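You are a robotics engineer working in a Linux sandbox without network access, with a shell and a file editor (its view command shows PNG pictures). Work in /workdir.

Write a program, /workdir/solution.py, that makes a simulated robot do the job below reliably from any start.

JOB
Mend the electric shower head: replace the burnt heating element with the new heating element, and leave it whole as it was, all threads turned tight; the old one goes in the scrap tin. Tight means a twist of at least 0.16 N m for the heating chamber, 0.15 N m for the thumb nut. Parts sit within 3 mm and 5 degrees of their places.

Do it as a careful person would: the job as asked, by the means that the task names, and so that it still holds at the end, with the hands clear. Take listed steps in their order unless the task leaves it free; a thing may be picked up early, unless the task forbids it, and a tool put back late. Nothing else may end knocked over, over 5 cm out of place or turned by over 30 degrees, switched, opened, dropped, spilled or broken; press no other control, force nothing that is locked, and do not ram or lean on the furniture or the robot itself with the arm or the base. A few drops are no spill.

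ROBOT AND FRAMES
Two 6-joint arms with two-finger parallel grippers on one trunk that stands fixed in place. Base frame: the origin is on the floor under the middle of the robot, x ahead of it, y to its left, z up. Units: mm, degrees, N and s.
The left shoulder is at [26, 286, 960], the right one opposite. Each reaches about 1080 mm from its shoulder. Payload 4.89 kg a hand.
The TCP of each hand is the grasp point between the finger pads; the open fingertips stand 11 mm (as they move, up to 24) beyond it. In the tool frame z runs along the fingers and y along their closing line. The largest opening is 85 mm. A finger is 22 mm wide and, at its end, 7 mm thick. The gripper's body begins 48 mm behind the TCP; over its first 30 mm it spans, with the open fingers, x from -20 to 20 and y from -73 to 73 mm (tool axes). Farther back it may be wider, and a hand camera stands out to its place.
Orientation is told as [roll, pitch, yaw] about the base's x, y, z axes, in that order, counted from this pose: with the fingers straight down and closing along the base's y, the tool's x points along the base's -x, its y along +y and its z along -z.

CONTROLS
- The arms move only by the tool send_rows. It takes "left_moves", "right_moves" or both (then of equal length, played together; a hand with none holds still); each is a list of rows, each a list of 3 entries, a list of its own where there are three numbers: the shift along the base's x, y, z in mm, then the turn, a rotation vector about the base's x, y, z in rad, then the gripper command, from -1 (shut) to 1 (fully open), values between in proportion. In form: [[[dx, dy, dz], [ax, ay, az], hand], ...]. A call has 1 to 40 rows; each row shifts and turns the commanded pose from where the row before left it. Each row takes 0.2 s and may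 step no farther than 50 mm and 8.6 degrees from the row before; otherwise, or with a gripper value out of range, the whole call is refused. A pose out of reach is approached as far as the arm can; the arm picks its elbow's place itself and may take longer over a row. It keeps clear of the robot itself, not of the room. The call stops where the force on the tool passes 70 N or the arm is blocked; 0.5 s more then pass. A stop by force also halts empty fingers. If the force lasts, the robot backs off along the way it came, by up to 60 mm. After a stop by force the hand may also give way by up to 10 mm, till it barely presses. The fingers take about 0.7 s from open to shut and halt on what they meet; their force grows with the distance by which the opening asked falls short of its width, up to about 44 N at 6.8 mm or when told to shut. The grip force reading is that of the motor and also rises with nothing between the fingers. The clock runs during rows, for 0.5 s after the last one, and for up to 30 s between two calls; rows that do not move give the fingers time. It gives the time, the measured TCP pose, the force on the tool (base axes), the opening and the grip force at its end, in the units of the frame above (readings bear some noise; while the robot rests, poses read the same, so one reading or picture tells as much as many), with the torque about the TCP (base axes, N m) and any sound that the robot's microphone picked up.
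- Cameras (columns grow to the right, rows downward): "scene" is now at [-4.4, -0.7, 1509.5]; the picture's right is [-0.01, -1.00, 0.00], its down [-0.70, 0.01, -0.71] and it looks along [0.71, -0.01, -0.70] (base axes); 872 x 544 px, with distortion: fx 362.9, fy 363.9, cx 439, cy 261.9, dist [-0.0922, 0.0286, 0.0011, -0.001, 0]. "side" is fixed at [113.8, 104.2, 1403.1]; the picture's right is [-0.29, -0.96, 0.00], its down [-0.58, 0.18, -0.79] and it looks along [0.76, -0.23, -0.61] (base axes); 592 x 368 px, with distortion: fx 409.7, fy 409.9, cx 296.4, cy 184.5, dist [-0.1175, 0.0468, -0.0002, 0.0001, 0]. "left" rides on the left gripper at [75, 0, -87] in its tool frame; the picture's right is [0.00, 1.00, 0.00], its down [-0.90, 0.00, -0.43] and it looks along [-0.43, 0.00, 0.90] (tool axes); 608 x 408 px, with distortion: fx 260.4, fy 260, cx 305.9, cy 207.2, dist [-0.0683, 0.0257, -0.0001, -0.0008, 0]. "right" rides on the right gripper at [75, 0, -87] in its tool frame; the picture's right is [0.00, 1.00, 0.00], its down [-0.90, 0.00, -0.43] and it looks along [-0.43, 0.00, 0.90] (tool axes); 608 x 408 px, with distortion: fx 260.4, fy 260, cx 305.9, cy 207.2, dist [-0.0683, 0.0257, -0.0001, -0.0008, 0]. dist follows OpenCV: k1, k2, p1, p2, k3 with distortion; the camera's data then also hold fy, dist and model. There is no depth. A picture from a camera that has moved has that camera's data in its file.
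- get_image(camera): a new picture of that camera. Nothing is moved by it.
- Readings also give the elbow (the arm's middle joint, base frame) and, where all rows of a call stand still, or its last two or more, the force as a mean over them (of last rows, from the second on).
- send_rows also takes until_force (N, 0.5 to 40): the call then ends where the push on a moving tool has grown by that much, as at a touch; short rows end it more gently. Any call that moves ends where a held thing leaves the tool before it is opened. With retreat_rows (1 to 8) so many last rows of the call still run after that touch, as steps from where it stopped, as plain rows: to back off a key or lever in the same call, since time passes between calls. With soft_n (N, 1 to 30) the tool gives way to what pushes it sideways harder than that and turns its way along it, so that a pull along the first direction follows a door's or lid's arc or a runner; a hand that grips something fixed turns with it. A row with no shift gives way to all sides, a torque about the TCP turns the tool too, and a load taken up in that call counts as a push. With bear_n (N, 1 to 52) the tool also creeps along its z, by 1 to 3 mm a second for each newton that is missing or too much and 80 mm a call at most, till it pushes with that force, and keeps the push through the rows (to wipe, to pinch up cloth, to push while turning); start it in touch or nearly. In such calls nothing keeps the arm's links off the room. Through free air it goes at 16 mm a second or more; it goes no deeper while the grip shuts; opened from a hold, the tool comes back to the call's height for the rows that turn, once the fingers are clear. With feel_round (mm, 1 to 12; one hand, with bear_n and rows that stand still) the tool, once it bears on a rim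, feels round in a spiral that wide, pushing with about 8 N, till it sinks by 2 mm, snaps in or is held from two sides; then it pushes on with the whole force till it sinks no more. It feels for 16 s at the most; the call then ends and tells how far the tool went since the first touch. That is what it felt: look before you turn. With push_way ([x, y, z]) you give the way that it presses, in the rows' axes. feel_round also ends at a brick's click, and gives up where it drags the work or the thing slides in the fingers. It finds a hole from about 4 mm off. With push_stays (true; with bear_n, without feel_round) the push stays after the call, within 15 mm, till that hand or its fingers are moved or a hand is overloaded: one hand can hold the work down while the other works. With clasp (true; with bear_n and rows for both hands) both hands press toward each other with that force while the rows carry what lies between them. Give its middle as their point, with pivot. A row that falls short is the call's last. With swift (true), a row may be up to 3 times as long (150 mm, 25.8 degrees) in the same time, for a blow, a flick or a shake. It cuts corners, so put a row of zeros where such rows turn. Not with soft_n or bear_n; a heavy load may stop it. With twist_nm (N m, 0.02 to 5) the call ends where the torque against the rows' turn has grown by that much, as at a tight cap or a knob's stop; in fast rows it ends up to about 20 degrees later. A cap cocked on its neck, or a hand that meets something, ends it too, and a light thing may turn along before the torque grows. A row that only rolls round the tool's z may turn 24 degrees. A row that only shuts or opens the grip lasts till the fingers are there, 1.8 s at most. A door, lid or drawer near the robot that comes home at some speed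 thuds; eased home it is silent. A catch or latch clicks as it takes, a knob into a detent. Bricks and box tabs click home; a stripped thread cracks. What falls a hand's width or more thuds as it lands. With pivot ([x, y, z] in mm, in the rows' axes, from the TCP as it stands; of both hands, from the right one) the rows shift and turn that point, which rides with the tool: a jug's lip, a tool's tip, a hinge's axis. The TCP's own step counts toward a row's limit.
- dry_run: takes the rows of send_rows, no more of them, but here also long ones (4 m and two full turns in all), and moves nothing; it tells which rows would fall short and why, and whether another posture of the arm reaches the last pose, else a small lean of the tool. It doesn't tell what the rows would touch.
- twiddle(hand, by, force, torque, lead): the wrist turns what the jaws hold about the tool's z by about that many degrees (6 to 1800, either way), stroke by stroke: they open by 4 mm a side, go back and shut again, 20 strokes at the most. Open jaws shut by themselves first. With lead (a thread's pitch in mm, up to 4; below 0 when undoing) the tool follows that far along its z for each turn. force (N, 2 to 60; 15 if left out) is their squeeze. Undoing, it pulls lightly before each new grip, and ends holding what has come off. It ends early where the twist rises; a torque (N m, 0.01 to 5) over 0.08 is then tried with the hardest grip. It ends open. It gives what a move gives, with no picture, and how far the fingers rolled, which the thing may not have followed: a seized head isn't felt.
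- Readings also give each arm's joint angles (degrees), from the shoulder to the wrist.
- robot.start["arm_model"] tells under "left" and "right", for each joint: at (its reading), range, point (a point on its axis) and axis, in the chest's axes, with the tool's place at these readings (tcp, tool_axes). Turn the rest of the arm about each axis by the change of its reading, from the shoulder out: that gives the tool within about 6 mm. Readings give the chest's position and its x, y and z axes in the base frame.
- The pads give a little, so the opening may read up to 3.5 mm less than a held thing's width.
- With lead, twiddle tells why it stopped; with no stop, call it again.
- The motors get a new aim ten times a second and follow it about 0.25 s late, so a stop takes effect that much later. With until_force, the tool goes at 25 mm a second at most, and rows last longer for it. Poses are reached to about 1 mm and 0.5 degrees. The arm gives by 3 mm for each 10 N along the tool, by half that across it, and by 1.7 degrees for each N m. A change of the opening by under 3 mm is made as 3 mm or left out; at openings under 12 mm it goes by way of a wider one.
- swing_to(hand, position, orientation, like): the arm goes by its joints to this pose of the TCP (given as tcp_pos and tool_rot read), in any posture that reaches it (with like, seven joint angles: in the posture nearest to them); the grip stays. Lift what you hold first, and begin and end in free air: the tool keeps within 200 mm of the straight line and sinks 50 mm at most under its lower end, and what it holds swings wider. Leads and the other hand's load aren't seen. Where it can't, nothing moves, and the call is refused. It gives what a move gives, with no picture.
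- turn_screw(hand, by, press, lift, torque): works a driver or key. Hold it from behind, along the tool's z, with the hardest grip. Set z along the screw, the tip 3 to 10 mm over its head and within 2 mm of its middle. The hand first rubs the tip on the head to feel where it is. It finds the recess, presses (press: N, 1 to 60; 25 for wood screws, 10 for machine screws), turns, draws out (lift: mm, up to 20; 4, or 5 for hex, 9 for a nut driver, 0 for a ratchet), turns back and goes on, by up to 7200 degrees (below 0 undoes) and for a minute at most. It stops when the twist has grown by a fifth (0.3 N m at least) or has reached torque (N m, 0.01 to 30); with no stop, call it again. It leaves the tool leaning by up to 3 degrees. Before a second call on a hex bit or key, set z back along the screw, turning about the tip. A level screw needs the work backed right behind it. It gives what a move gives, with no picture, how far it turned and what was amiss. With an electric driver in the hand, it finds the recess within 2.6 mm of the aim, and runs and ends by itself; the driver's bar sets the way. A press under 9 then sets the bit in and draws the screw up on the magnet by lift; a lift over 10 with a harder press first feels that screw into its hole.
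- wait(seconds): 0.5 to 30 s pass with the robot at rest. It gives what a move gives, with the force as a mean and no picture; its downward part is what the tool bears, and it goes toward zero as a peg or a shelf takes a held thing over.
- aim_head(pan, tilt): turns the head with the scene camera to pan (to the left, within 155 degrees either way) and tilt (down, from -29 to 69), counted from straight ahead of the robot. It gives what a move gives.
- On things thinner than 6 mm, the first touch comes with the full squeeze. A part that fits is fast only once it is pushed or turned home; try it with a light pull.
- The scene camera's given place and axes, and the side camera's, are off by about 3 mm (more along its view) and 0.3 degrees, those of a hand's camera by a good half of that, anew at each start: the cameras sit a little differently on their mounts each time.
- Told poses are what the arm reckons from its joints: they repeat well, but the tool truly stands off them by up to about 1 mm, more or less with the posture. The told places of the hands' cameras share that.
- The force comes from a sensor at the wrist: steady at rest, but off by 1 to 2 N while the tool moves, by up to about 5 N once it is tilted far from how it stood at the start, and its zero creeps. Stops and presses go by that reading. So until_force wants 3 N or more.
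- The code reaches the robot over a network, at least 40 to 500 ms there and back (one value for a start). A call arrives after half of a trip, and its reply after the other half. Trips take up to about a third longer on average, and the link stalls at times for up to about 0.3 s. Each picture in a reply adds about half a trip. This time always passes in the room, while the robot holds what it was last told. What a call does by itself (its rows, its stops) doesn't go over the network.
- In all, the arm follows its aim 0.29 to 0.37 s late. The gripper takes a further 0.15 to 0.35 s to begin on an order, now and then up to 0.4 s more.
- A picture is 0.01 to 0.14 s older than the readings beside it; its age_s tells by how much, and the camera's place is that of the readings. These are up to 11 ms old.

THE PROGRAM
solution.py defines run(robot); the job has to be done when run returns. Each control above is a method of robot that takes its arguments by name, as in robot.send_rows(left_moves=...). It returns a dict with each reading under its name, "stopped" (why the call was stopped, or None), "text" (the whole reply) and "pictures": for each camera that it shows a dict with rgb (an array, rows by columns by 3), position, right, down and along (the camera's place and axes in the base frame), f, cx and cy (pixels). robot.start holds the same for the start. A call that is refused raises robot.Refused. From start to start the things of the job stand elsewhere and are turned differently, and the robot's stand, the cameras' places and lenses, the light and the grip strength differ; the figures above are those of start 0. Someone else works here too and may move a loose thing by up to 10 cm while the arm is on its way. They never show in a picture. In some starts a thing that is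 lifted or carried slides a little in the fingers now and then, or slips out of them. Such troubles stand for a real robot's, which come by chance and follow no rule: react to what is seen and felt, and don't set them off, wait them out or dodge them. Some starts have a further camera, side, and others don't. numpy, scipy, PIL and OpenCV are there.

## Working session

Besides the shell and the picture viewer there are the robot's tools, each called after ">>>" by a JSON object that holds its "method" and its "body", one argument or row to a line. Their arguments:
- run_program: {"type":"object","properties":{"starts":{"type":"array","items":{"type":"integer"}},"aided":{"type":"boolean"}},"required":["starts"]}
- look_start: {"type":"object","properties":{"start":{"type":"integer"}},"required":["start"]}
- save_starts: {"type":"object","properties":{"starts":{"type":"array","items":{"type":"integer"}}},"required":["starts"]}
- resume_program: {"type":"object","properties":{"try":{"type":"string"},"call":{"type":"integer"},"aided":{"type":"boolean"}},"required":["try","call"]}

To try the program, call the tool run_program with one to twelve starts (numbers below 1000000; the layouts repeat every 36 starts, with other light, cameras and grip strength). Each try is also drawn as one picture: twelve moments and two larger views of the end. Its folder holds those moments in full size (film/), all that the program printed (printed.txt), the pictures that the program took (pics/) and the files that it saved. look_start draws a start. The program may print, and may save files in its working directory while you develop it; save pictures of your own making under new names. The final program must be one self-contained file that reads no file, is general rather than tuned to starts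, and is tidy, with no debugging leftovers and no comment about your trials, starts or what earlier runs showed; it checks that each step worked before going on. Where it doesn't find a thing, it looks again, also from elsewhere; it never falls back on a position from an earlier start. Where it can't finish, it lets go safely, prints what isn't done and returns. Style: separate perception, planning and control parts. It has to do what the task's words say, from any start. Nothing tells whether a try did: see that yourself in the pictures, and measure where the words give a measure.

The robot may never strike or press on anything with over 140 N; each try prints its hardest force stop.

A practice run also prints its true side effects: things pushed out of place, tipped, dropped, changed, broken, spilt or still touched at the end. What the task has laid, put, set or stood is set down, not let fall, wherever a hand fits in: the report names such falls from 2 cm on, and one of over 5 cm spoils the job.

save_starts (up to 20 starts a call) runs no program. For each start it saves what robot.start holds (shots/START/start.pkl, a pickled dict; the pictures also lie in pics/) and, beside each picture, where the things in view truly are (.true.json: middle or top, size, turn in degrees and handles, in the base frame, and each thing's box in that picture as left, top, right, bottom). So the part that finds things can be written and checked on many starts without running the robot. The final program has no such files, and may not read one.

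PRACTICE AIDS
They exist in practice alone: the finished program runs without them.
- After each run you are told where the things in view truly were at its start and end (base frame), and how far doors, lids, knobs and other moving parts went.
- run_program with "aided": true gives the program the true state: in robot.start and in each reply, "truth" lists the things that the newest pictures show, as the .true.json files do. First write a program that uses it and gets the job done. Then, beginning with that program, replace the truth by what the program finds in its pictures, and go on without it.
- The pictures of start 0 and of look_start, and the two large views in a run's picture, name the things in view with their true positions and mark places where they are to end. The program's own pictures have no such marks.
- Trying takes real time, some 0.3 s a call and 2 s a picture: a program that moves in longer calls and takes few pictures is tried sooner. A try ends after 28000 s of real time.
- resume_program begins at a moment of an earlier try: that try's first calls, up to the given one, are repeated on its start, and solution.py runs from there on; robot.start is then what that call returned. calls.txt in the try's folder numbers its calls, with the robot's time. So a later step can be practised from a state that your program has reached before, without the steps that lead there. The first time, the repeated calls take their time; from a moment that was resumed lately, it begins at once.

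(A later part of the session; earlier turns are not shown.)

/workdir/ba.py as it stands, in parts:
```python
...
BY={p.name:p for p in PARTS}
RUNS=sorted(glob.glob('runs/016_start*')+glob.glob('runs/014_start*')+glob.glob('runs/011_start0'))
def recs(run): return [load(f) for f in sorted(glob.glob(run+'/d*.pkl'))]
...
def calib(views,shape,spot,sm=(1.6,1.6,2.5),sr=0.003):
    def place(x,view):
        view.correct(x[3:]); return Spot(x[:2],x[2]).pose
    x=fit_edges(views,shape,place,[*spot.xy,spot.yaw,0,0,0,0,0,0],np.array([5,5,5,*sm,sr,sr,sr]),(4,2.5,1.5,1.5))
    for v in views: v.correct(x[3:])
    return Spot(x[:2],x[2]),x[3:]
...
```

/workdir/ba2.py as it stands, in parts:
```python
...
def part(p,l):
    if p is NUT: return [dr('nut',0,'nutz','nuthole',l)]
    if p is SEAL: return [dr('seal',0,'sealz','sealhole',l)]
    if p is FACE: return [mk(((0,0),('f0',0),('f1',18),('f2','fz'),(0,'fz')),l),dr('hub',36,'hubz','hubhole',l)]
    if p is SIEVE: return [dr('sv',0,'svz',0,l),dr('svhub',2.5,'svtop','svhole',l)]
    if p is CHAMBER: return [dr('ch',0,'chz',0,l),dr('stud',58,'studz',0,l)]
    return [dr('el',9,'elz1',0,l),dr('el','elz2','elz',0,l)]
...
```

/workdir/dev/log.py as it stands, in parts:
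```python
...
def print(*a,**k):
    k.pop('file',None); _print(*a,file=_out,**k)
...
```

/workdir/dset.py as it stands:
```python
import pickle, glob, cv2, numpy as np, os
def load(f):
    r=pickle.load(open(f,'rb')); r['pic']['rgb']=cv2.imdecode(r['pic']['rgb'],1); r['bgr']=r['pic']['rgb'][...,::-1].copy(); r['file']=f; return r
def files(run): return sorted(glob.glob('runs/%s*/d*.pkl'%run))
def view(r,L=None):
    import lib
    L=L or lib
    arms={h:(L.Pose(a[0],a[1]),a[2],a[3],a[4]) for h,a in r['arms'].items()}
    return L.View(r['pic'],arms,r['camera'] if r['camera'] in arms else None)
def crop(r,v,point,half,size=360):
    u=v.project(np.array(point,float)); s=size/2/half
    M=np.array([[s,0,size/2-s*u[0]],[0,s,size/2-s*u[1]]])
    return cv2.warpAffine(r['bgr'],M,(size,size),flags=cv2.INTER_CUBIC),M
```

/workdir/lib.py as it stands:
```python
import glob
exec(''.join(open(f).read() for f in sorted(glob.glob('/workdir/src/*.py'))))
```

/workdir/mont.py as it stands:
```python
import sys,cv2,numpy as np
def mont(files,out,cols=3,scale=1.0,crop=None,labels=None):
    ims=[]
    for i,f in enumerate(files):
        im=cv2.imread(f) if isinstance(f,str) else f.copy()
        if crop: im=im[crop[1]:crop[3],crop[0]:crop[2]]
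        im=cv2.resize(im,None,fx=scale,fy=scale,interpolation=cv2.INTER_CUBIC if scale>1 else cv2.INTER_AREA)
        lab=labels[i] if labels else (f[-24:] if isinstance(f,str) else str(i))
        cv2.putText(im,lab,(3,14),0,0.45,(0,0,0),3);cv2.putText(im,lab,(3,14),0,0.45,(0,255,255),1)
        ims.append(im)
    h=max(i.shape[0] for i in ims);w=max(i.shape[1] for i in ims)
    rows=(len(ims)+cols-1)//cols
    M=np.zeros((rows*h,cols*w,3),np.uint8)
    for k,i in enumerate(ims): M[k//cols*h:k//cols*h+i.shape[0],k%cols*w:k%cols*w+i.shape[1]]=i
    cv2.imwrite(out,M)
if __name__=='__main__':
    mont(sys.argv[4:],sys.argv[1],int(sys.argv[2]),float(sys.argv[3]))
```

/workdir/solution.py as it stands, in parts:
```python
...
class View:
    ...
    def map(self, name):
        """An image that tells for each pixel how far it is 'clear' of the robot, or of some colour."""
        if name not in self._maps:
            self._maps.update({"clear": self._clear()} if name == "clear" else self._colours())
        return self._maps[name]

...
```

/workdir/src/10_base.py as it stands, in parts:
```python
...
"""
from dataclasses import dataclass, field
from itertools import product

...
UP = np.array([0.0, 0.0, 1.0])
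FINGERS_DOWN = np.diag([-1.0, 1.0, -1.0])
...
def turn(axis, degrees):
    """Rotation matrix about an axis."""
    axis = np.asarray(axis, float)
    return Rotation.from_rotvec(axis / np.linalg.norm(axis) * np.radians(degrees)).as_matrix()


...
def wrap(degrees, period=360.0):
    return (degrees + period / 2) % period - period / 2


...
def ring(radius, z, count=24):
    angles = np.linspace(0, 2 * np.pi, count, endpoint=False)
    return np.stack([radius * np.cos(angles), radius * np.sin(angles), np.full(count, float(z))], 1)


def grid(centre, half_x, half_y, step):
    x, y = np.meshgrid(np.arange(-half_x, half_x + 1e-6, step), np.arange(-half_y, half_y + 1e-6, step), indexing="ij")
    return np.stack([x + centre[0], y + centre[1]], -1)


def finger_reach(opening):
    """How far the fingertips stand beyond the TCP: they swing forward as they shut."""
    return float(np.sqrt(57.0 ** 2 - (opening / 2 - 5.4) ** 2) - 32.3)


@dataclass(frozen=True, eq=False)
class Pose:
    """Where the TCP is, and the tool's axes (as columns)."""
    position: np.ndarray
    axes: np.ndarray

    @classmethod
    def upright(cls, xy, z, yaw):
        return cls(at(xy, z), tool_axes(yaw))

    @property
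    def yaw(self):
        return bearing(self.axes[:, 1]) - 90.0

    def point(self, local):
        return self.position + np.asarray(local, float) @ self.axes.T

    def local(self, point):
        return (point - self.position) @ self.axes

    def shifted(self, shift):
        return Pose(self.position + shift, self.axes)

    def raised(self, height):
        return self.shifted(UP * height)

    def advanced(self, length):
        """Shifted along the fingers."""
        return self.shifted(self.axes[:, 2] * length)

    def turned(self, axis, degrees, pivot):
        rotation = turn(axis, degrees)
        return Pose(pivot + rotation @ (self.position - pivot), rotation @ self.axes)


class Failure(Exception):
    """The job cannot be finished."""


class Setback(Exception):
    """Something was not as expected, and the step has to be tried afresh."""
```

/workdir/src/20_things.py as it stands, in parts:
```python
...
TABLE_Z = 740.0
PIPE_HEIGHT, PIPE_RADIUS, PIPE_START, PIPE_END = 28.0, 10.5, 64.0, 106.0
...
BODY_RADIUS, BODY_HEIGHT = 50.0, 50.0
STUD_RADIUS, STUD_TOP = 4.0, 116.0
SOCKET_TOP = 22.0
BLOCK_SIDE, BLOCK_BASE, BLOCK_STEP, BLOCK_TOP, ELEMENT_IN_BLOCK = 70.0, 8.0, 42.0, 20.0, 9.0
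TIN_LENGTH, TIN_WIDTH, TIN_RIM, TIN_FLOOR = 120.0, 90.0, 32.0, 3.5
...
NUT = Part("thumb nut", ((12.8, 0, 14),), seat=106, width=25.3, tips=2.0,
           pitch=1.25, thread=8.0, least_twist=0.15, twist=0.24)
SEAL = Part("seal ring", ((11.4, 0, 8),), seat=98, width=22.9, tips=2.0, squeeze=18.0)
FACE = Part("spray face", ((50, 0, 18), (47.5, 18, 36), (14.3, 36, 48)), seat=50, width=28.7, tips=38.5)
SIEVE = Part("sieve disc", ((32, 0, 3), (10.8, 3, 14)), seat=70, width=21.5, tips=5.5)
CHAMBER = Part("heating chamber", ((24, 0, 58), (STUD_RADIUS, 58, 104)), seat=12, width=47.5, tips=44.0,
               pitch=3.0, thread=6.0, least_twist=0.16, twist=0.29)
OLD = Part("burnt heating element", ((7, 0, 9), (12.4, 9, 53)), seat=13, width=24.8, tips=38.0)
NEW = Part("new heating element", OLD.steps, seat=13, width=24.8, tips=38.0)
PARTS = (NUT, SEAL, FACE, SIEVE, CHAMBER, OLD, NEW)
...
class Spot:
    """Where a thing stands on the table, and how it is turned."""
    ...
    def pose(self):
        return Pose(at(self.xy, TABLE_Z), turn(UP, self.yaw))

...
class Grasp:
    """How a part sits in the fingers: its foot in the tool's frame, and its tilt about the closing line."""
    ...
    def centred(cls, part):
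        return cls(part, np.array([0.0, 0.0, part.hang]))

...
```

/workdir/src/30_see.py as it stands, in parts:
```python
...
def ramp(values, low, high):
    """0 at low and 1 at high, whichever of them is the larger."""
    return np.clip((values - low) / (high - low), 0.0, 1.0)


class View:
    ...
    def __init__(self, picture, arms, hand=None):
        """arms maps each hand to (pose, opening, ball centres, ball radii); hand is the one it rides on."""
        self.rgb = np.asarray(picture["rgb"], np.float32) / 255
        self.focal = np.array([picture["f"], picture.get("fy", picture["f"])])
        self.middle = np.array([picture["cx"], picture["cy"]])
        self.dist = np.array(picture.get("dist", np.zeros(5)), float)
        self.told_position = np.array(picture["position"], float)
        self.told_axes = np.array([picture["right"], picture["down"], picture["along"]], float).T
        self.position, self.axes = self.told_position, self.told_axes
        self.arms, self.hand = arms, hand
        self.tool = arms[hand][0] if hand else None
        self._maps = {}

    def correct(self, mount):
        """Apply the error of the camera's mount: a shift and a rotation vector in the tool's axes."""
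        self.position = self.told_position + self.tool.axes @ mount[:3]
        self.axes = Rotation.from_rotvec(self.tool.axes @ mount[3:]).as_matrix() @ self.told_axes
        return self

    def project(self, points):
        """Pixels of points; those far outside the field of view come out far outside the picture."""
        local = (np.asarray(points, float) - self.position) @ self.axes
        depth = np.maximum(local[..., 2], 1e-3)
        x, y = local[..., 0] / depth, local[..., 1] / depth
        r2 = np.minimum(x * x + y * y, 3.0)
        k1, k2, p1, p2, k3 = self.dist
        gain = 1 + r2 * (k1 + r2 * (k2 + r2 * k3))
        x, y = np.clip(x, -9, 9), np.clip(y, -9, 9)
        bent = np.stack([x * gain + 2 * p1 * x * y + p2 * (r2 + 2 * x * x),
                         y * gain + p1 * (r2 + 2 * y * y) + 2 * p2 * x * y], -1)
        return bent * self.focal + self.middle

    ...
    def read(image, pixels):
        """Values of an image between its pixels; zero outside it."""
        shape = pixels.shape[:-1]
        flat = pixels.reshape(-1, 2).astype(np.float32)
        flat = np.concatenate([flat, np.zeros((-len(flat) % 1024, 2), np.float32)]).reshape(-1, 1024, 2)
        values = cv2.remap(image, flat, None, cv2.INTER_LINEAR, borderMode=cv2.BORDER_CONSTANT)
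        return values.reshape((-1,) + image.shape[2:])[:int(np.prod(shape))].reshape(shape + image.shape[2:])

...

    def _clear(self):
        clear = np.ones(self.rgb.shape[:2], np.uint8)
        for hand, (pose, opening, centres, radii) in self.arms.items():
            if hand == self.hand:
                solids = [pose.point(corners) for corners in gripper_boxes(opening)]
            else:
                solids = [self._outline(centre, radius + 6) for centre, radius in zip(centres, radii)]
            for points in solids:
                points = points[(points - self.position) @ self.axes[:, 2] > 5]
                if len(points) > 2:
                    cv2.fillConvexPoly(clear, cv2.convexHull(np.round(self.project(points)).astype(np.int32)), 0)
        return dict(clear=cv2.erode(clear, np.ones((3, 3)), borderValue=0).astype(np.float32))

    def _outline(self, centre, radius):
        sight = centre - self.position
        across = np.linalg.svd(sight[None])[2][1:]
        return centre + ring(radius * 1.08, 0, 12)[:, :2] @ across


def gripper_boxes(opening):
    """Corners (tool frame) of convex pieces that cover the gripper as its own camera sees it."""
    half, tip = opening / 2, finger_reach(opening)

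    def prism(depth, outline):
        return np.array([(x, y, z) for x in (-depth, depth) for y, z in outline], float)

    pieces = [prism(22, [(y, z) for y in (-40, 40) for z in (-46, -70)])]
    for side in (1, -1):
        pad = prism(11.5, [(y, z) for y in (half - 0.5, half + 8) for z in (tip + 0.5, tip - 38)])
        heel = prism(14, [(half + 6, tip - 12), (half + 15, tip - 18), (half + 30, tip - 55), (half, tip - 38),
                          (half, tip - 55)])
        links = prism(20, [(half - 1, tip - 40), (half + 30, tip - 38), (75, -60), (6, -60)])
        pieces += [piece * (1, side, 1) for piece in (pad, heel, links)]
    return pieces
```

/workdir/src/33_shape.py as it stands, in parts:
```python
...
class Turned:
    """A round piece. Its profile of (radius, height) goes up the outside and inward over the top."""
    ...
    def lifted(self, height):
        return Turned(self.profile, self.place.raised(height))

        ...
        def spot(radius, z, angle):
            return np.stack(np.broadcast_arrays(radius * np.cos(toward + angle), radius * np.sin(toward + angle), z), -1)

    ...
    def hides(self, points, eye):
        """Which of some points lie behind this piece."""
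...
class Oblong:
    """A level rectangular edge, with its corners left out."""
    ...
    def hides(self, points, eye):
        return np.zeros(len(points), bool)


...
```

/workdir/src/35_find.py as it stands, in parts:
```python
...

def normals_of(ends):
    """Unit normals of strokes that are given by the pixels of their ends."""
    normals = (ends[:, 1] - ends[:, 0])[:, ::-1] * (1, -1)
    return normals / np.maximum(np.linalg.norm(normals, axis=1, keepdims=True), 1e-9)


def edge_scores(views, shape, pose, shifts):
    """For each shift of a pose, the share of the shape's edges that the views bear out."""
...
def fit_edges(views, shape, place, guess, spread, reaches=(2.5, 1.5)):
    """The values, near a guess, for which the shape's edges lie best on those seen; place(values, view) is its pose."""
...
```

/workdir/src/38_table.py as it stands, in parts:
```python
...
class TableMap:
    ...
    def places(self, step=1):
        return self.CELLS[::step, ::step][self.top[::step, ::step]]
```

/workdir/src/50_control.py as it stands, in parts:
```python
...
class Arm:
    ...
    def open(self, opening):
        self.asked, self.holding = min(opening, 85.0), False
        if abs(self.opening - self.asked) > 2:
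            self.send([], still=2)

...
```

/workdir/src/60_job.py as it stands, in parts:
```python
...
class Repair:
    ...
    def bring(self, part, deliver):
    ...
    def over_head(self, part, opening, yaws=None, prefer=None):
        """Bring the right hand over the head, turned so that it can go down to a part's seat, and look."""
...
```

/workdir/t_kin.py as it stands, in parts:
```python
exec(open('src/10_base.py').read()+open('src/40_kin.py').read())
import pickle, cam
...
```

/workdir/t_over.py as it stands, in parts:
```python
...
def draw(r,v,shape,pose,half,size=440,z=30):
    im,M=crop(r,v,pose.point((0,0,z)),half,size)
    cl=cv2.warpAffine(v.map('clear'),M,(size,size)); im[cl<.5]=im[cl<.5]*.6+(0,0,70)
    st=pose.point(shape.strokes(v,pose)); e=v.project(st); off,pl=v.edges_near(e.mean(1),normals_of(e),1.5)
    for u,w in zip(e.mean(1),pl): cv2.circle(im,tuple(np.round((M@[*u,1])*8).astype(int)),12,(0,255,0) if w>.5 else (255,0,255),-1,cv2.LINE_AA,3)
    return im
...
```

View /workdir/v/m1.png

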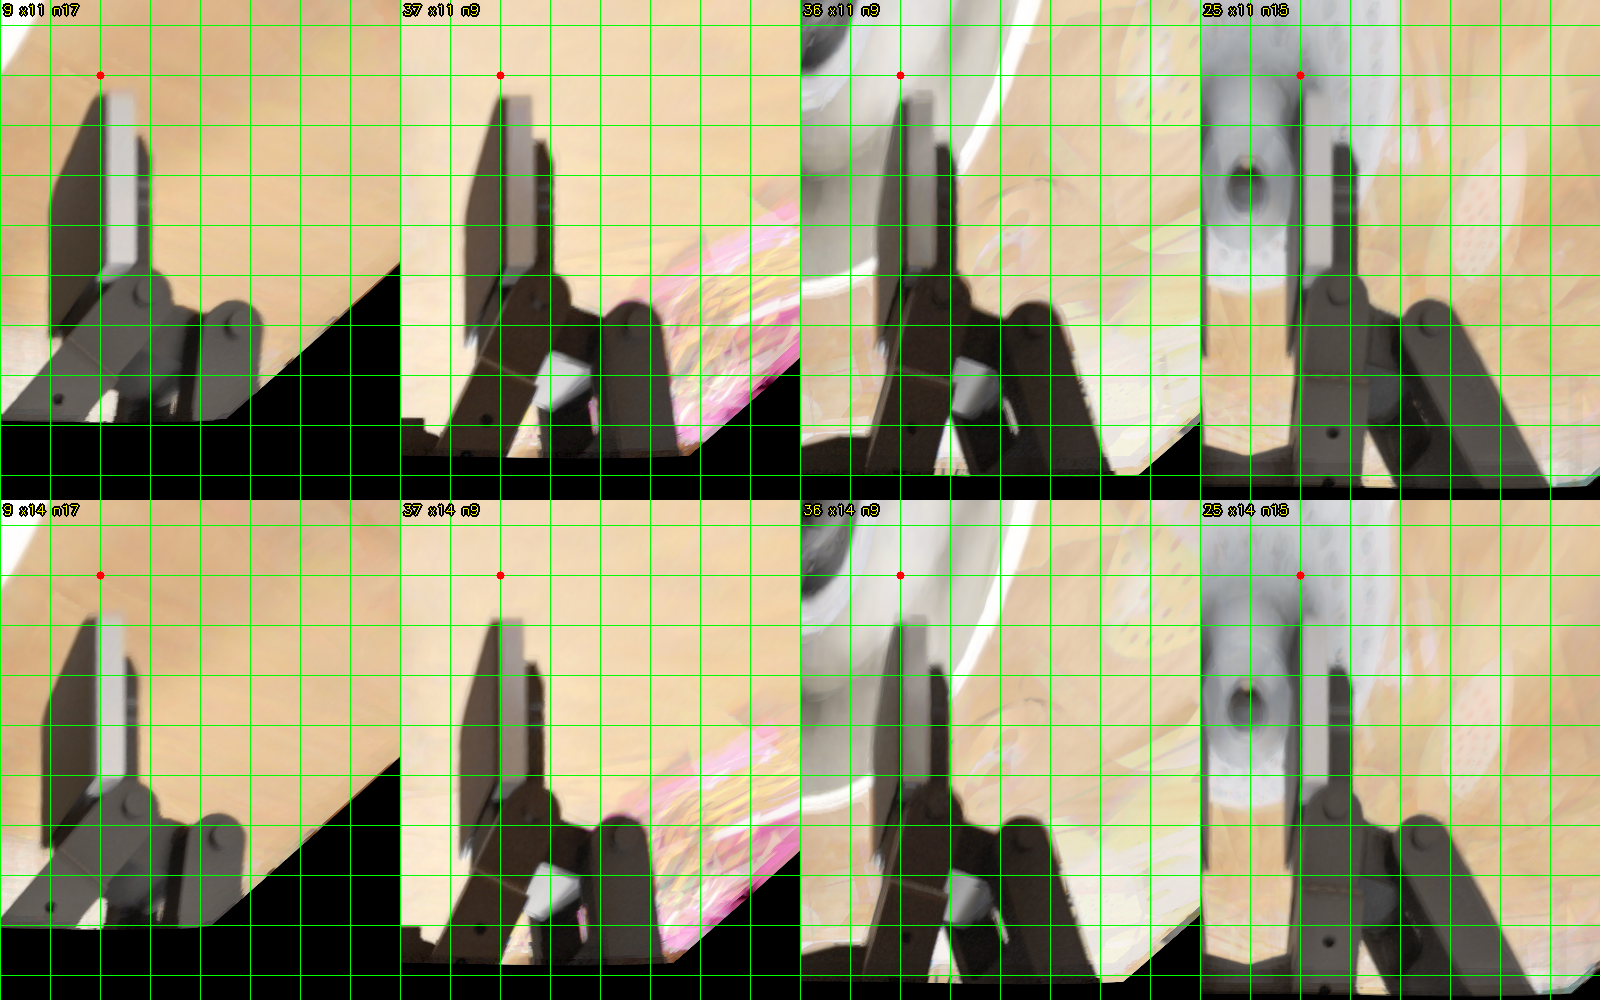

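```bash
cd /workdir && cat > t_d.py <<'E'
from ba import *
import pickle
G,mounts,spots=pickle.load(open('v/ba.pkl','rb'))
def ortho(v,spot,z,half,n=400):
    a,b=np.meshgrid(np.linspace(-half,half,n),np.linspace(half,-half,n))
    P=spot.pose.point(np.dstack([a,b,0*a+z])); u=v.project(P)
    return v.read(v.rgb,u),v.read(v.map('clear'),u)
def fin(acc,half,step):
    im=sum(a*w[...,None] for a,w in acc)/np.maximum(sum(w for a,w in acc),1e-3)[...,None]
    im=(im[...,::-1]**.7*255).astype(np.uint8).copy(); n=len(im)
    for k in np.arange(-(half//step)*step,half,step):
        c=int(round((k+half)/2/half*(n-1))); cv2.line(im,(c,0),(c,8),(0,255,0)); cv2.line(im,(0,c),(8,c),(0,255,0))
        for j in np.arange(-(half//step)*step,half,step): im[c,int(round((j+half)/2/half*(n-1)))]=(0,255,0)
    return im
ims=[];lab=[]
D={}
for run in RUNS:
    for f in sorted(glob.glob(run+'/d*.pkl'))[4:]:
        r=load(f)
        if 'fetch_spare' in r['where'] or r['where'] in('survey','measure_head'): D.setdefault(r['where']+str(r['held']),[]).append((run,f,r))
for z in (18,22,26):
    acc=[]
    for run,f,r in D['bring(new)/fetch_spare/over_head(new)None']:
        s=spots[run,f]; acc.append(ortho(view(r).correct(mounts[run]),Spot(s[:2],s[2]),z,25))
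    ims.append(fin(acc,25,5)); lab.append('socket z%d'%z)
for key,z,half in (('None',8,50),('None',20,50),('None',62,25),('new heating element',20,25)):
    acc=[]
    for run,f,r in D['bring(new)/fetch_spare'+key]:
        t=r['truth']['spares block']; acc.append(ortho(view(r).correct(mounts[run]),Spot(np.array(t['centre'][:2]),t['yaw']),z,half))
    ims.append(fin(acc,half,5)); lab.append('block z%d'%z)
acc=[]
for run,f,r in D['surveyNone']+D['measure_headNone']:
    t=r['truth'].get('scrap tin')
    if t and r['camera']=='right': acc.append(ortho(view(r).correct(mounts[run]),Spot(np.array(t['centre'][:2]),t['yaw']),32,75))
ims.append(fin(acc,75,5)); lab.append('tin')
mont(ims,'v/m1.png',4,1.1,None,lab)
E
python3 t_d.py
```

```text
Traceback (most recent call last):
  File "/workdir/t_d.py", line 34, in <module>
    if t and r['camera']=='right': acc.append(ortho(view(r).correct(mounts[run]),Spot(np.array(t['centre'][:2]),t['yaw']),32,75))
                                                                                               ~^^^^^^^^^^
KeyError: 'centre'
```

View /workdir/v/m1.png

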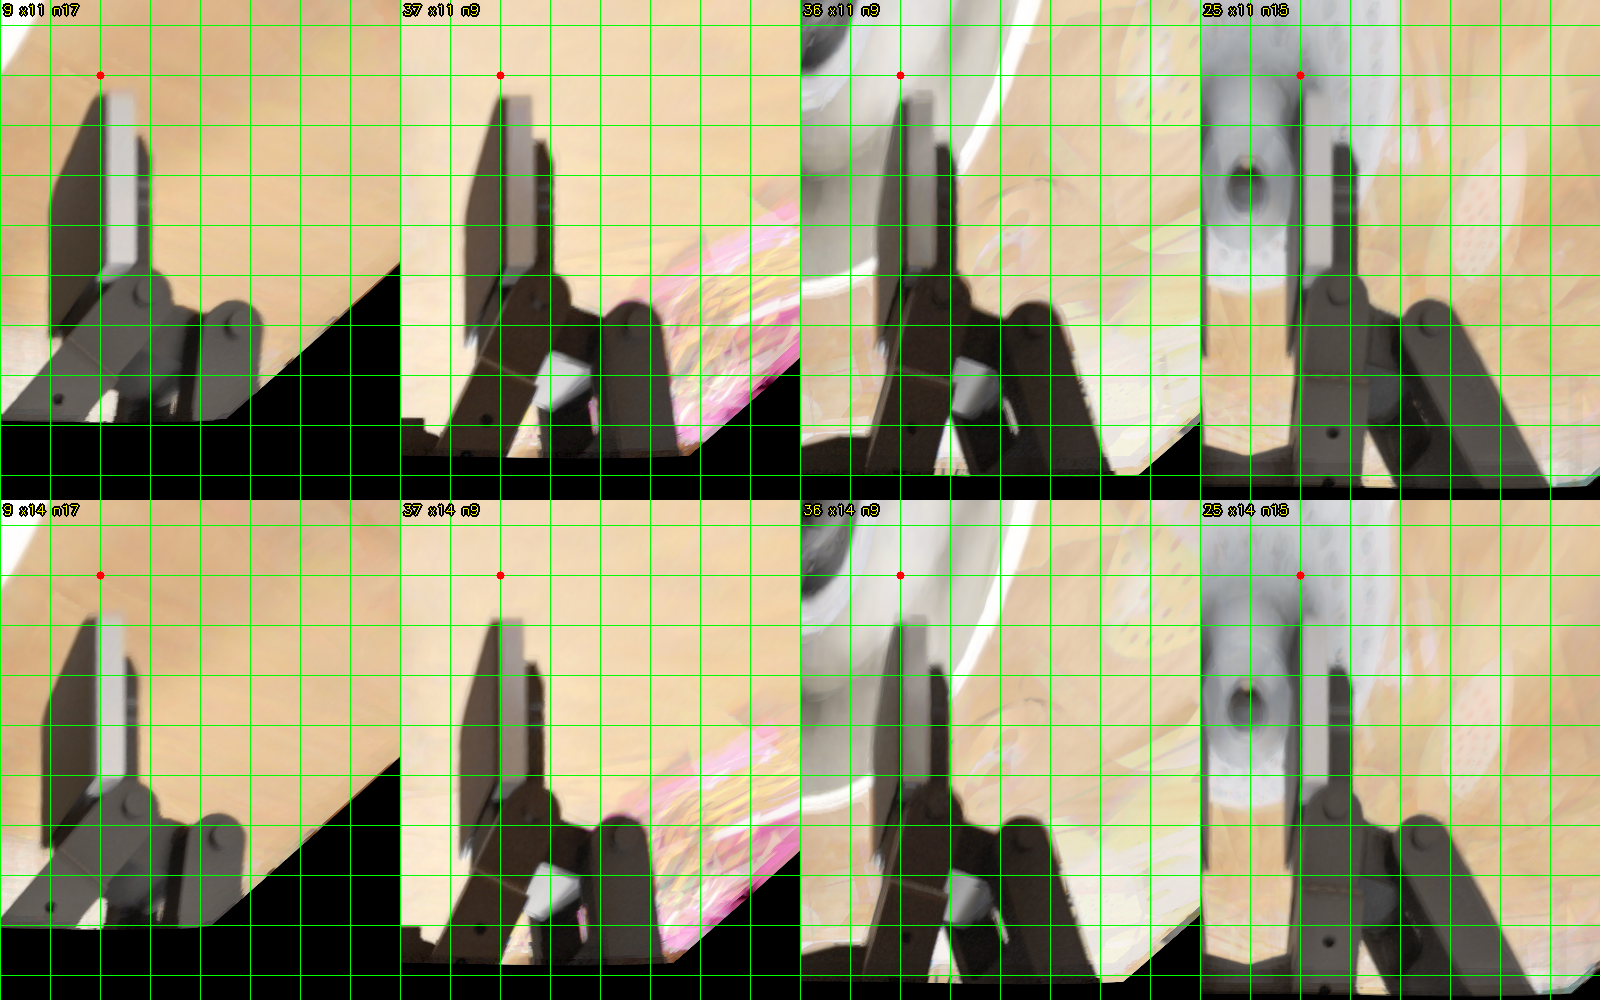

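```bash
cd /workdir && sed -i "s/Spot(np.array(t\['centre'\]\[:2\]),t\['yaw'\])/Spot(np.array(t.get('centre',t.get('top'))[:2]),t['yaw'])/" t_d.py && python3 t_d.py && echo ok
```

```text
ok
```

View /workdir/v/m1.png

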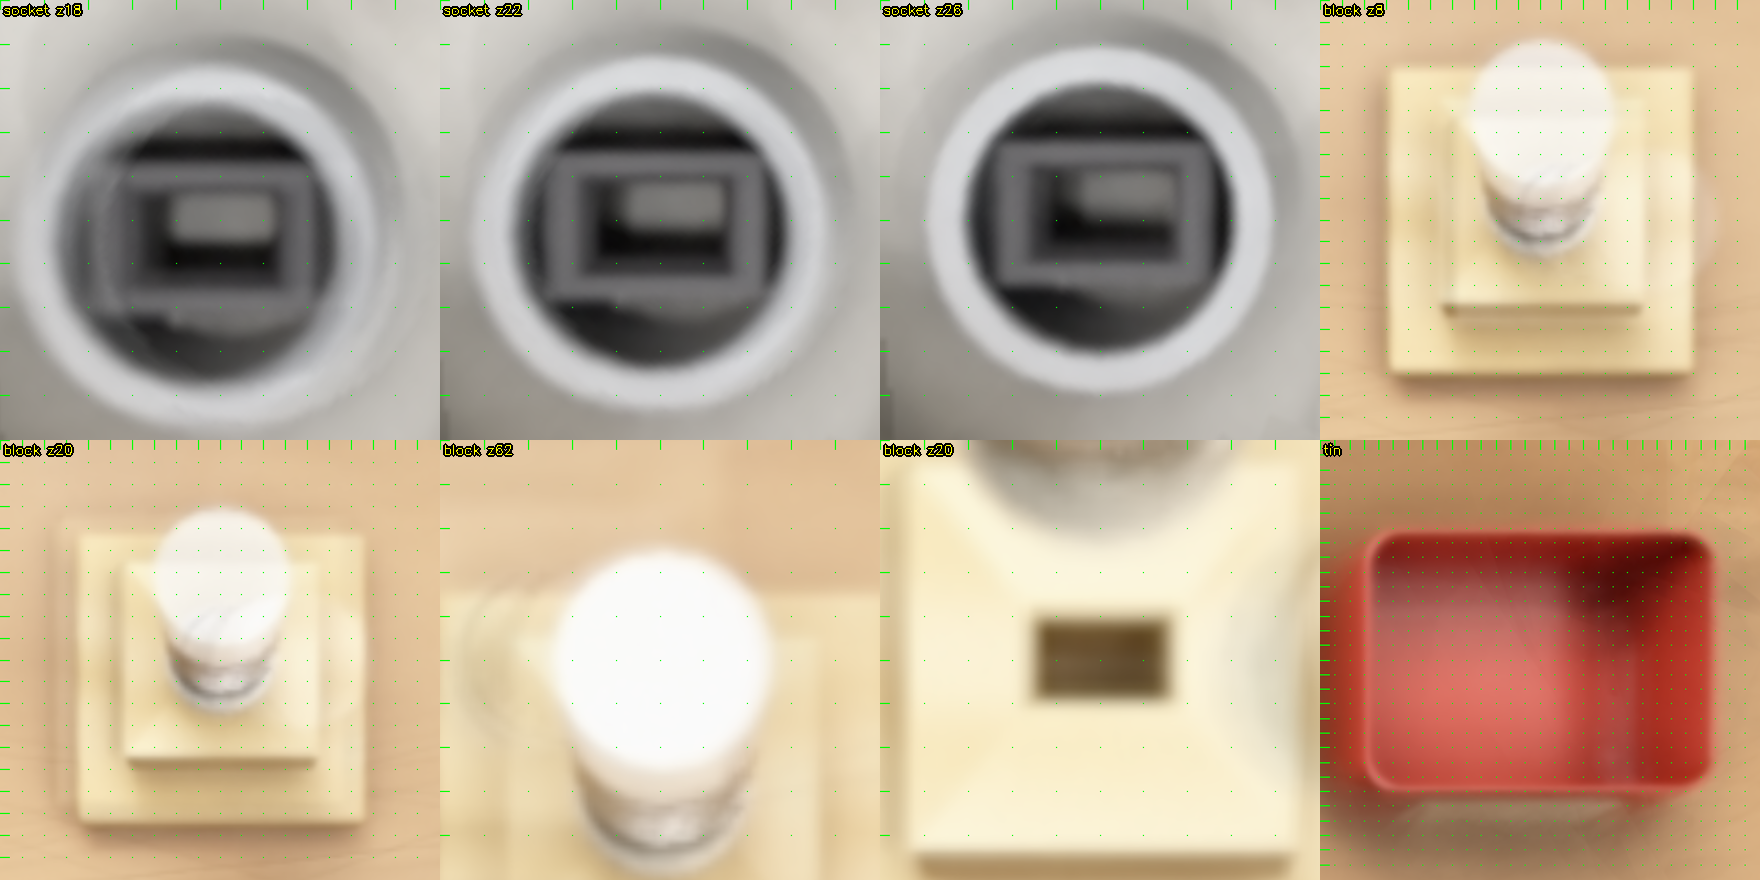

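```bash
cd /workdir && grep -h "PECK" runs/016_start*/log.txt | sort | awk '{print}' | grep -E "new|chamber" | head -50; python3 - <<'E'
import re
s=open('src/30_see.py').read()
s=s.replace('''        self.middle = np.array([picture["cx"], picture["cy"]])''','''        self.middle = np.array([picture["cx"], picture["cy"]]) - 0.5''')
a=s.index('def gripper_boxes')
s=s[:a]+'''def gripper_solids(opening):
    """Corners (tool frame) of convex pieces that cover the gripper as its own camera sees it."""
    half, tip = opening / 2, finger_reach(opening)

    def plate(outline, x=11.0):
        return np.array([(x, y, z) for y, z in outline], float)

    pad = [(y, z) for y in (half, half + 7.5) for z in (tip - 3, tip - 38)]
    heel = [(half + 6, tip - 11), (half + 11.5, tip - 13), (half + 15, tip - 45), (half, tip - 45)]
    links = [(half - 1, tip - 42), (half + 32, tip - 44), (half + 34, tip - 52), (max(63, half + 34), -62), (min(half - 2, 16), -62)]
    fingers = [np.concatenate([plate(pad), plate(pad, -9.0)]), plate(heel), plate(links)]
    return [plate(product((-30, 30), (-52, -66)))] + [piece * (1, side, 1) for piece in fingers for side in (1, -1)]
'''
old=s[s.index('    def _clear(self):'):s.index('    def _outline')]
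new='''    def _clear(self):
        clear = np.ones(self.rgb.shape[:2], np.uint8)
        solids = list(self.in_the_way)
        for hand, (pose, opening, centres, radii) in self.arms.items():
            if hand == self.hand:
                solids += [pose.point(corners) for corners in gripper_solids(opening)]
            else:
                solids += [self._outline(centre, radius + 3) for centre, radius in zip(centres, radii)]
        for points in solids:
            points = points[(points - self.position) @ self.axes[:, 2] > 5]
            if len(points) > 2:
                cv2.fillConvexPoly(clear, cv2.convexHull(np.round(self.project(points)).astype(np.int32)), 0)
        return dict(clear=cv2.erode(clear, np.ones((5, 5)), borderValue=0).astype(np.float32))

'''
s=s.replace(old,new)
s=s.replace('''        self._maps = {}
''','''        self.in_the_way = ()
        self._maps = {}
''')
s=s.replace('''    def project(self, points):''','''    def _masked_anew(self, **changes):
        view = copy(self)
        vars(view).update(changes, _maps={name: image for name, image in self._maps.items() if name != "clear"})
        return view

    def close_up(self):
        """The view of what the hand holds, which the other arm does not hide."""
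        return self._masked_anew(arms={self.hand: self.arms[self.hand]})

    def past(self, grasp):
        """The view of what lies beyond a held part."""
        pose = grasp.pose(self.tool)
        return self._masked_anew(in_the_way=[pose.point(np.concatenate([ring(radius + 1, low), ring(radius + 1, high)]))
                                             for radius, low, high in grasp.part.steps])

    def pixel_size(self, point):
        return float(np.linalg.norm(point - self.position) / self.focal[0])

    def project(self, points):''')
open('src/30_see.py','w').write(s)
s=open('src/10_base.py').read()
s=s.replace("from dataclasses import dataclass, field\n","from copy import copy\nfrom dataclasses import dataclass, field\n")
open('src/10_base.py','w').write(s)
s=open('src/20_things.py').read()
s=s.replace("SOCKET_TOP = 22.0","SOCKET_TOP, RING_TOP = 24.0, 26.0")
s=s.replace("70.0, 8.0, 42.0, 20.0, 9.0","69.5, 8.0, 44.0, 20.0, 9.0")
s=s.replace('''    @property
    def axis(self):
        """The way from its foot to its top, in the tool's frame."""
        return turn((0, 1, 0), self.tilt) @ (0, 0, -1)
''','''    def pose(self, tool):
        """The part's own pose, for a pose of the tool."""
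        return Pose(tool.point(self.foot), tool.axes @ turn((0, 1, 0), self.tilt) @ FINGERS_DOWN)
''')
open('src/20_things.py','w').write(s)

s=open('src/33_shape.py').read()
a=s.index('@dataclass(frozen=True, eq=False)\nclass Shape')
s=s[:a]+'''@dataclass(frozen=True, eq=False)
class Shape:
    """How a thing looks: its pieces, the hindmost first, and its colours as (name, points, least and full share)."""
    pieces: tuple
    colours: tuple = ()
    period: float = 0.0     # the turn after which it looks the same again, unless it is round

    def strokes(self, view, pose):
        """Short pieces of the edges that a view shows of the thing in a pose, in the thing's own frame."""
        eye, strokes = pose.local(view.position), np.zeros((0, 2, 3))
        for piece in self.pieces:
            strokes = np.concatenate([strokes, piece.strokes(eye)])
            strokes = strokes[~piece.hides(strokes.mean(1), eye)]
        return strokes


def drum(radius, low, high, hole=0.0):
    return Turned(((0, low), (radius, low), (radius, high), (hole, high)) + (((hole, high - 3),) if hole else ()))


def coloured(colour, rings, least=0.4, full=0.9):
    return colour, np.concatenate([ring(radius, z, 12) for radius, z in rings]), least, full


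def on_wood(radius):
    return coloured("wood", [(radius, 0)], 0.2, 0.7)


PIPE = Turned(((13, 52), (13, 62.4), (PIPE_RADIUS, 62.4), (PIPE_RADIUS, PIPE_END), (0, PIPE_END)),
              Pose(UP * PIPE_HEIGHT, turn((0, 1, 0), 90)))
BODY_WALL = ((0, 0), (44, 0), (49.7, 12), (50.3, 26), (50.3, BODY_HEIGHT))
FACE_WALL = ((48.8, 18), (47.1, 35.6), (0, 35.6))
FACE_HUB = drum(14.3, 36, 47.8, 4.7)
ELEMENT = (drum(12.2, 9, 41), drum(12.3, 41, 53))
SHAPES = {
    NUT: Shape((drum(12.9, 0, 14, 4.5),), (coloured("grey", [(9, 14)]), on_wood(27))),
    SEAL: Shape((drum(11.4, 0, 8, 4.8),), (coloured("red", [(8, 8)]), on_wood(25))),
    FACE: Shape((Turned(((0, 0), (50.2, 0)) + FACE_WALL), FACE_HUB), (coloured("grey", [(41, 36), (24, 36)]), on_wood(80))),
    SIEVE: Shape((drum(32, 0, 2.6), drum(11, 2.6, 14, 4.8)), (coloured("grey", [(27, 3), (8, 14)]), on_wood(46))),
    CHAMBER: Shape((drum(23.9, 0, 58), drum(3.8, 58, 103.5)), (coloured("blue", [(18, 58), (12, 58)]), on_wood(55))),
    OLD: Shape(ELEMENT), NEW: Shape(ELEMENT)}
BLOCK_EDGES = (Oblong(BLOCK_SIDE, BLOCK_SIDE, BLOCK_BASE), Oblong(BLOCK_STEP, BLOCK_STEP, BLOCK_TOP))
BLOCK = Shape(BLOCK_EDGES + tuple(piece.lifted(ELEMENT_IN_BLOCK) for piece in ELEMENT),
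              (coloured("white", [(6, 62)], 0.3, 1.0), coloured("wood", [(27, 62)], 0.4, 0.9),
               coloured("grey", [(6, 30), (6, 42), (6, 54)], 0.2, 0.8), on_wood(52)), period=90)
SLOT = Shape((Oblong(15.5, 9.3, BLOCK_TOP),), period=180)
TIN = Shape((Oblong(TIN_LENGTH - 1, TIN_WIDTH - 1, TIN_RIM, corner=12),),
            (coloured("red", [(36, 30), (30, 5), (12, 15)], 0.4, 1.0), on_wood(92)), period=180)


def head_shape(fitted):
    """The shower head, without its pipe, with some of its parts on it."""
    def on_seat(part, count=None):
        return tuple(piece.lifted(part.seat) for piece in SHAPES[part].pieces[:count] if part in fitted)

    if FACE in fitted:
        wall = BODY_WALL + tuple((radius, z + FACE.seat) for radius, z in FACE_WALL)
        pieces = (Turned(wall), FACE_HUB.lifted(FACE.seat)) + on_seat(SEAL) + on_seat(NUT)
    else:
        pieces = (Turned(BODY_WALL + ((46.8, BODY_HEIGHT), (46.8, BODY_HEIGHT - 5))),)
        if CHAMBER in fitted:
            pieces += on_seat(CHAMBER, 1) + on_seat(SIEVE)
        else:
            pieces += (drum(19.5, RING_TOP - 12, RING_TOP, 15.5),) + on_seat(OLD) + on_seat(NEW)
    if CHAMBER in fitted and NUT not in fitted:
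        pieces += (drum(3.8, max([SIEVE.seat] + [part.seat + part.height for part in fitted if part is not CHAMBER]), STUD_TOP - 0.5),)
    return Shape(pieces, (coloured("grey", [(46, 50), (38, 50)], 0.5, 0.95), on_wood(88)))
'''
open('src/33_shape.py','w').write(s)

s=open('src/35_find.py').read()
s="\n\n"+s[s.index('def normals_of'):]
s+='''

def colour_scores(views, shape, places):
    """For each place on the table, how well the colours there fit the shape, from 0 to 1."""
    scores = np.ones(len(places))
    for colour, points, least, full in shape.colours:
        total, seen = np.zeros(len(places)), np.zeros(len(places))
        for view in views:
            pixels = view.project(np.insert(places, 2, TABLE_Z, axis=1)[:, None] + points)
            clear = view.read(view.map("clear"), pixels)
            total += (view.read(view.map(colour), pixels) * clear).sum(1)
            seen += clear.sum(1)
        scores *= ramp(total / np.maximum(seen, 0.4 * len(points)), least, full)
    return scores


def likely_places(views, shape, places, count=5):
    """Of some places, the few whose colours fit the shape best."""
    scores, found = colour_scores(views, shape, places), []
    while len(found) < count and scores.max(initial=0) > 0.1:
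        near = np.linalg.norm(places - places[np.argmax(scores)], axis=1) < 22
        found.append(np.average(places[near], axis=0, weights=scores[near] ** 4))
        scores[near] = 0
    return found


def fit_spot(views, shape, spot, spread=(4.0, 4.0, 4.0)):
    values = fit_edges(views, shape, lambda values, _: Spot(values[:2], values[2]).pose, [*spot.xy, spot.yaw], spread)
    return Spot(values[:2], values[2])


def match(view, shape, guess, any_yaw=True):
    """The shape's best fit to a view within a few pixels of a guess, as (score, spot)."""
    pixel = view.pixel_size(guess.point(0, 0, 30))
    shifts = np.insert(grid((0, 0), 6 + 2 * pixel, 6 + 2 * pixel, 1.3 * pixel).reshape(-1, 2), 2, 0, axis=1)
    turns = np.arange(-shape.period / 2, shape.period / 2, 2.5 * pixel + 1) if shape.period and any_yaw else [0.0]
    scores = np.array([edge_scores([view], shape, Spot(guess.xy, guess.yaw + by).pose, shifts) for by in turns])
    best_turn, best_shift = np.unravel_index(np.argmax(scores), scores.shape)
    spot = fit_spot([view], shape, Spot(guess.xy + shifts[best_shift, :2], guess.yaw + turns[best_turn]))
    return edge_score(view, shape, spot.pose) * colour_scores([view], shape, spot.xy[None])[0] ** 0.3, spot


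def edge_score(view, shape, pose):
    return float(edge_scores([view], shape, pose, np.zeros((1, 3)))[0])
'''
open('src/35_find.py','w').write(s)
E
cat > t_e.py <<'E'
from ba import *
import pickle,time
G,mounts,spots=pickle.load(open('v/ba.pkl','rb'))
out={}
def calibrate(V,head):
    sh=head_shape(PARTS); sh=Shape((PIPE,)+sh.pieces); return calib(V,sh,head)
M={}
for run in RUNS:
    R=recs(run); sp,m=calibrate([view(r) for r in R[5:9]],Spot(*R[8]['head'])); M[run]=m; cur=sp
    print(run,(sp.xy-spots[run,'m'][:2]).round(2),(m[:3]-mounts[run][:3]).round(2),np.degrees(m[3:]).round(2))
    for r in R[9:]:
        w=r['where']
        if r['camera']!='right' or not w: continue
        v=view(r).correct(m)
        if r['held']: v=v.past(Grasp.centred(BY[r['held']]))
        last=w.split('/')[-1]
        if last.startswith(('pick_up','lay_aside')):
            if r['held']: continue
            p=[q for q in PARTS if q.name.endswith(w.split('(')[1].split(')')[0])][0]
            xy=np.array(r['truth'][p.name]['centre'][:2]); sc,s=match(v,SHAPES[p],Spot(xy+[3,-4])); key=p.name; err=s.xy-xy
        elif last=='fetch_spare':
            t=r['truth']['spares block']; xy=np.array(t['centre'][:2])
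            sc,s=match(v,SLOT if r['held'] else BLOCK,Spot(xy+[3,-4])); key='slot' if r['held'] else 'block'; err=np.r_[s.xy-xy,wrap(s.yaw-t['yaw'],180 if r['held'] else 90)]
        elif 'scrap' in last: continue
        else:
            sc,s=match(v,head_shape([BY[n] for n in r['fitted']]),Spot(r['head'][0]+[3,-4])); key='head %d %s'%(len(r['fitted']),r['held']); err=s.xy-r['head'][0]-(sp.xy-R[8]['head'][0])
        out.setdefault(key,[]).append(np.r_[sc,err])
for k,a in sorted(out.items()):
    a=np.array(a); print('%-32s n%3d score min %.2f med %.2f  err sd %s max %s'%(k,len(a),a[:,0].min(),np.median(a[:,0]),a[:,1:].std(0).round(2),np.abs(a[:,1:]).max(0).round(1)))
pickle.dump(M,open('v/mounts.pkl','wb'))
E
time python3 t_e.py
```

```text
PECK heating chamber [0. 0.] [ 0.16 -0.07] -0.7
PECK heating chamber [0. 0.] [ 0.26 -0.47] -0.0
PECK heating chamber [0. 0.] [ 0.26 -0.81] 0.2
PECK heating chamber [0. 0.] [ 1.02 -0.75] -0.3
PECK heating chamber [0. 0.] [-0.06 -0.62] -1.0
PECK heating chamber [0. 0.] [-0.09  0.25] -0.2
PECK heating chamber [0. 0.] [-0.36  0.47] 0.1
PECK heating chamber [0. 0.] [0.04 0.3 ] -0.9
PECK new heating element [ 0.  -0.9] [-0.07 -1.78] 6.4
PECK new heating element [-0.9  0. ] [-0.46 -0.06] 7.8
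PECK new heating element [-0.9  0. ] [-0.99 -0.05] 7.4
PECK new heating element [0. 0.] [ 0.57 -0.1 ] -0.4
PECK new heating element [0. 0.] [-0.3   0.18] 7.3
PECK new heating element [0. 0.] [-0.41  0.07] 7.3
PECK new heating element [0. 0.] [0.33 0.49] -0.2
PECK new heating element [0. 0.] [0.46 0.09] 5.9
PECK new heating element [0. 0.] [0.48 0.09] 6.8
PECK new heating element [0. 0.] [0.81 0.08] 7.9
PECK new heating element [0. 0.] [0.83 0.  ] -0.8
runs/011_start0 [0.   0.02] [ 0.2  -0.28  0.03] [-0.05 -0.11  0.02]
runs/014_start2 [ 0.01 -0.  ] [ 0.28  0.05 -0.09] [0.1  0.01 0.  ]
runs/014_start3 [-0.01  0.01] [ 0.21 -0.16 -0.18] [-0.1  -0.12  0.04]
runs/014_start4 [0.01 0.01] [-0.02  0.06  0.27] [ 0.13  0.01 -0.01]
runs/014_start5 [-0.  0.] [0.26 0.14 0.01] [-0.08  0.08 -0.  ]
runs/016_start10 [ 0.   -0.01] [ 0.58 -0.27 -0.02] [ 0.05 -0.05 -0.01]
runs/016_start11 [-0.02  0.  ] [0.58 0.04 0.18] [-0.04 -0.06 -0.  ]
runs/016_start12 [0.02 0.01] [ 0.32 -0.53  0.4 ] [-0.06 -0.09  0.03]
runs/016_start13 [0.01 0.02] [ 0.4  -0.19 -0.07] [ 0.07 -0.09 -0.01]
runs/016_start14 [0.01 0.02] [ 0.4   0.4  -0.03] [ 0.14 -0.12 -0.  ]
runs/016_start15 [0.02 0.03] [ 0.31 -0.6   0.42] [-0.22 -0.26  0.03]
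runs/016_start16 [-0. -0.] [ 0.34 -0.17  0.01] [ 0.29 -0.27  0.01]
runs/016_start17 [-0.01  0.01] [ 0.45 -0.31 -0.1 ] [-0.09  0.1   0.  ]
runs/016_start6 [0.01 0.01] [ 0.38 -0.2   0.09] [-0.06 -0.21 -0.01]
runs/016_start7 [-0.    0.01] [ 0.15 -0.09  0.08] [-0.01  0.03 -0.01]
runs/016_start8 [0.01 0.  ] [ 0.58 -0.27 -0.07] [-0.03 -0.13  0.02]
runs/016_start9 [0.01 0.01] [ 0.33 -0.28  0.13] [ 0.01 -0.25 -0.02]
block                            n 14 score min 0.70 med 0.75  err sd [0.49 0.7  0.37] max [0.9 1.4 0.7]
head 0 None                      n  9 score min 0.79 med 0.87  err sd [0.48 0.41] max [0.9 0.9]
head 0 burnt heating element     n 15 score min 0.00 med 0.84  err sd [1.36 2.97] max [ 5.  11.8]
head 0 new heating element       n 46 score min 0.00 med 0.85  err sd [1.74 1.7 ] max [10.   9.5]
head 1 None                      n 28 score min 0.00 med 0.80  err sd [0.47 0.33] max [1.3 0.7]
head 1 heating chamber           n 39 score min 0.00 med 0.85  err sd [0.35 0.26] max [1.  0.6]
head 2 None                      n 27 score min 0.00 med 0.88  err sd [0.43 0.49] max [1.  1.5]
head 2 sieve disc                n 29 score min 0.00 med 0.88  err sd [0.46 0.37] max [1.  1.2]
head 3 None                      n 27 score min 0.00 med 0.83  err sd [0.41 0.44] max [1.  1.2]
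head 3 spray face                n 30 score min 0.00 med 0.00  err sd [1.32 2.91] max [ 4.8 11.6]
head 4 None                      n 28 score min 0.55 med 0.71  err sd [0.36 0.39] max [0.9 1.1]
head 4 seal ring                 n 29 score min 0.33 med 0.74  err sd [0.36 0.43] max [0.9 1.1]
head 5 None                      n 27 score min 0.55 med 0.70  err sd [0.35 0.4 ] max [1.1 0.9]
head 5 thumb nut                 n 38 score min 0.00 med 0.74  err sd [0.46 0.61] max [2.1 2.7]
head 6 None                      n 63 score min 0.57 med 0.64  err sd [0.31 0.34] max [1.  1.6]
heating chamber                  n 25 score min 0.54 med 0.81  err sd [0.49 0.68] max [1.4 1.3]
seal ring                        n 28 score min 0.46 med 0.87  err sd [0.52 0.55] max [1.2 1.4]
sieve disc                       n 27 score min 0.77 med 0.85  err sd [0.48 0.66] max [1.  1.8]
slot                             n 14 score min 0.87 med 0.89  err sd [0.56 0.69 0.49] max [1.2 1.4 1.4]
spray face                       n 27 score min 0.63 med 0.78  err sd [0.43 0.51] max [1.1 1.5]
thumb nut                        n 27 score min 0.00 med 0.77  err sd [0.61 0.59] max [1.4 1.6]
real	0m42.329s
user	0m45.618s
sys	0m0.785s
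```

```bash
cd /workdir && sed -i 's/picture\["cy"\]\]) - 0.5/picture["cy"]])/' src/30_see.py && sed -i 's/SOCKET_TOP, RING_TOP = 24.0, 26.0/SOCKET_TOP, RING_TOP = 22.0, 26.0/' src/20_things.py && python3 - <<'E'
s=open('/workdir/t_e.py').read()
s=s.replace("        out.setdefault(key,[]).append(np.r_[sc,err])","""        out.setdefault(key,[]).append(np.r_[sc,err])
        if (sc<.5 or np.abs(err[:2]).max()>2) and r['held']!='spray face':
            sh=head_shape([BY[n] for n in r['fitted']]) if 'head' in key else SHAPES[p]
            cs=[colour_scores([v],Shape((),(c,)),s.xy[None])[0] for c in sh.colours]
            ims.append(draw(r,v,sh,s.pose,110,300)); lab.append('%s %s e%.2f %s'%(run[-7:],r['file'][-8:-4],edge_score(v,sh,s.pose),np.round(cs,1)))""")
s=s.replace("out={}","from t_over import draw\nout={};ims=[];lab=[]")
s=s[:s.index('for k,a in')]+"print(len(ims)); mont(ims[:30],'v/m1.png',6,1,None,lab)\npickle.dump(M,open('v/mounts.pkl','wb'))\n"
s=s.replace("    print(run,(sp","    (run,(sp")
open('/workdir/t_f.py','w').write(s)
E
python3 t_f.py
```

```text
28
```

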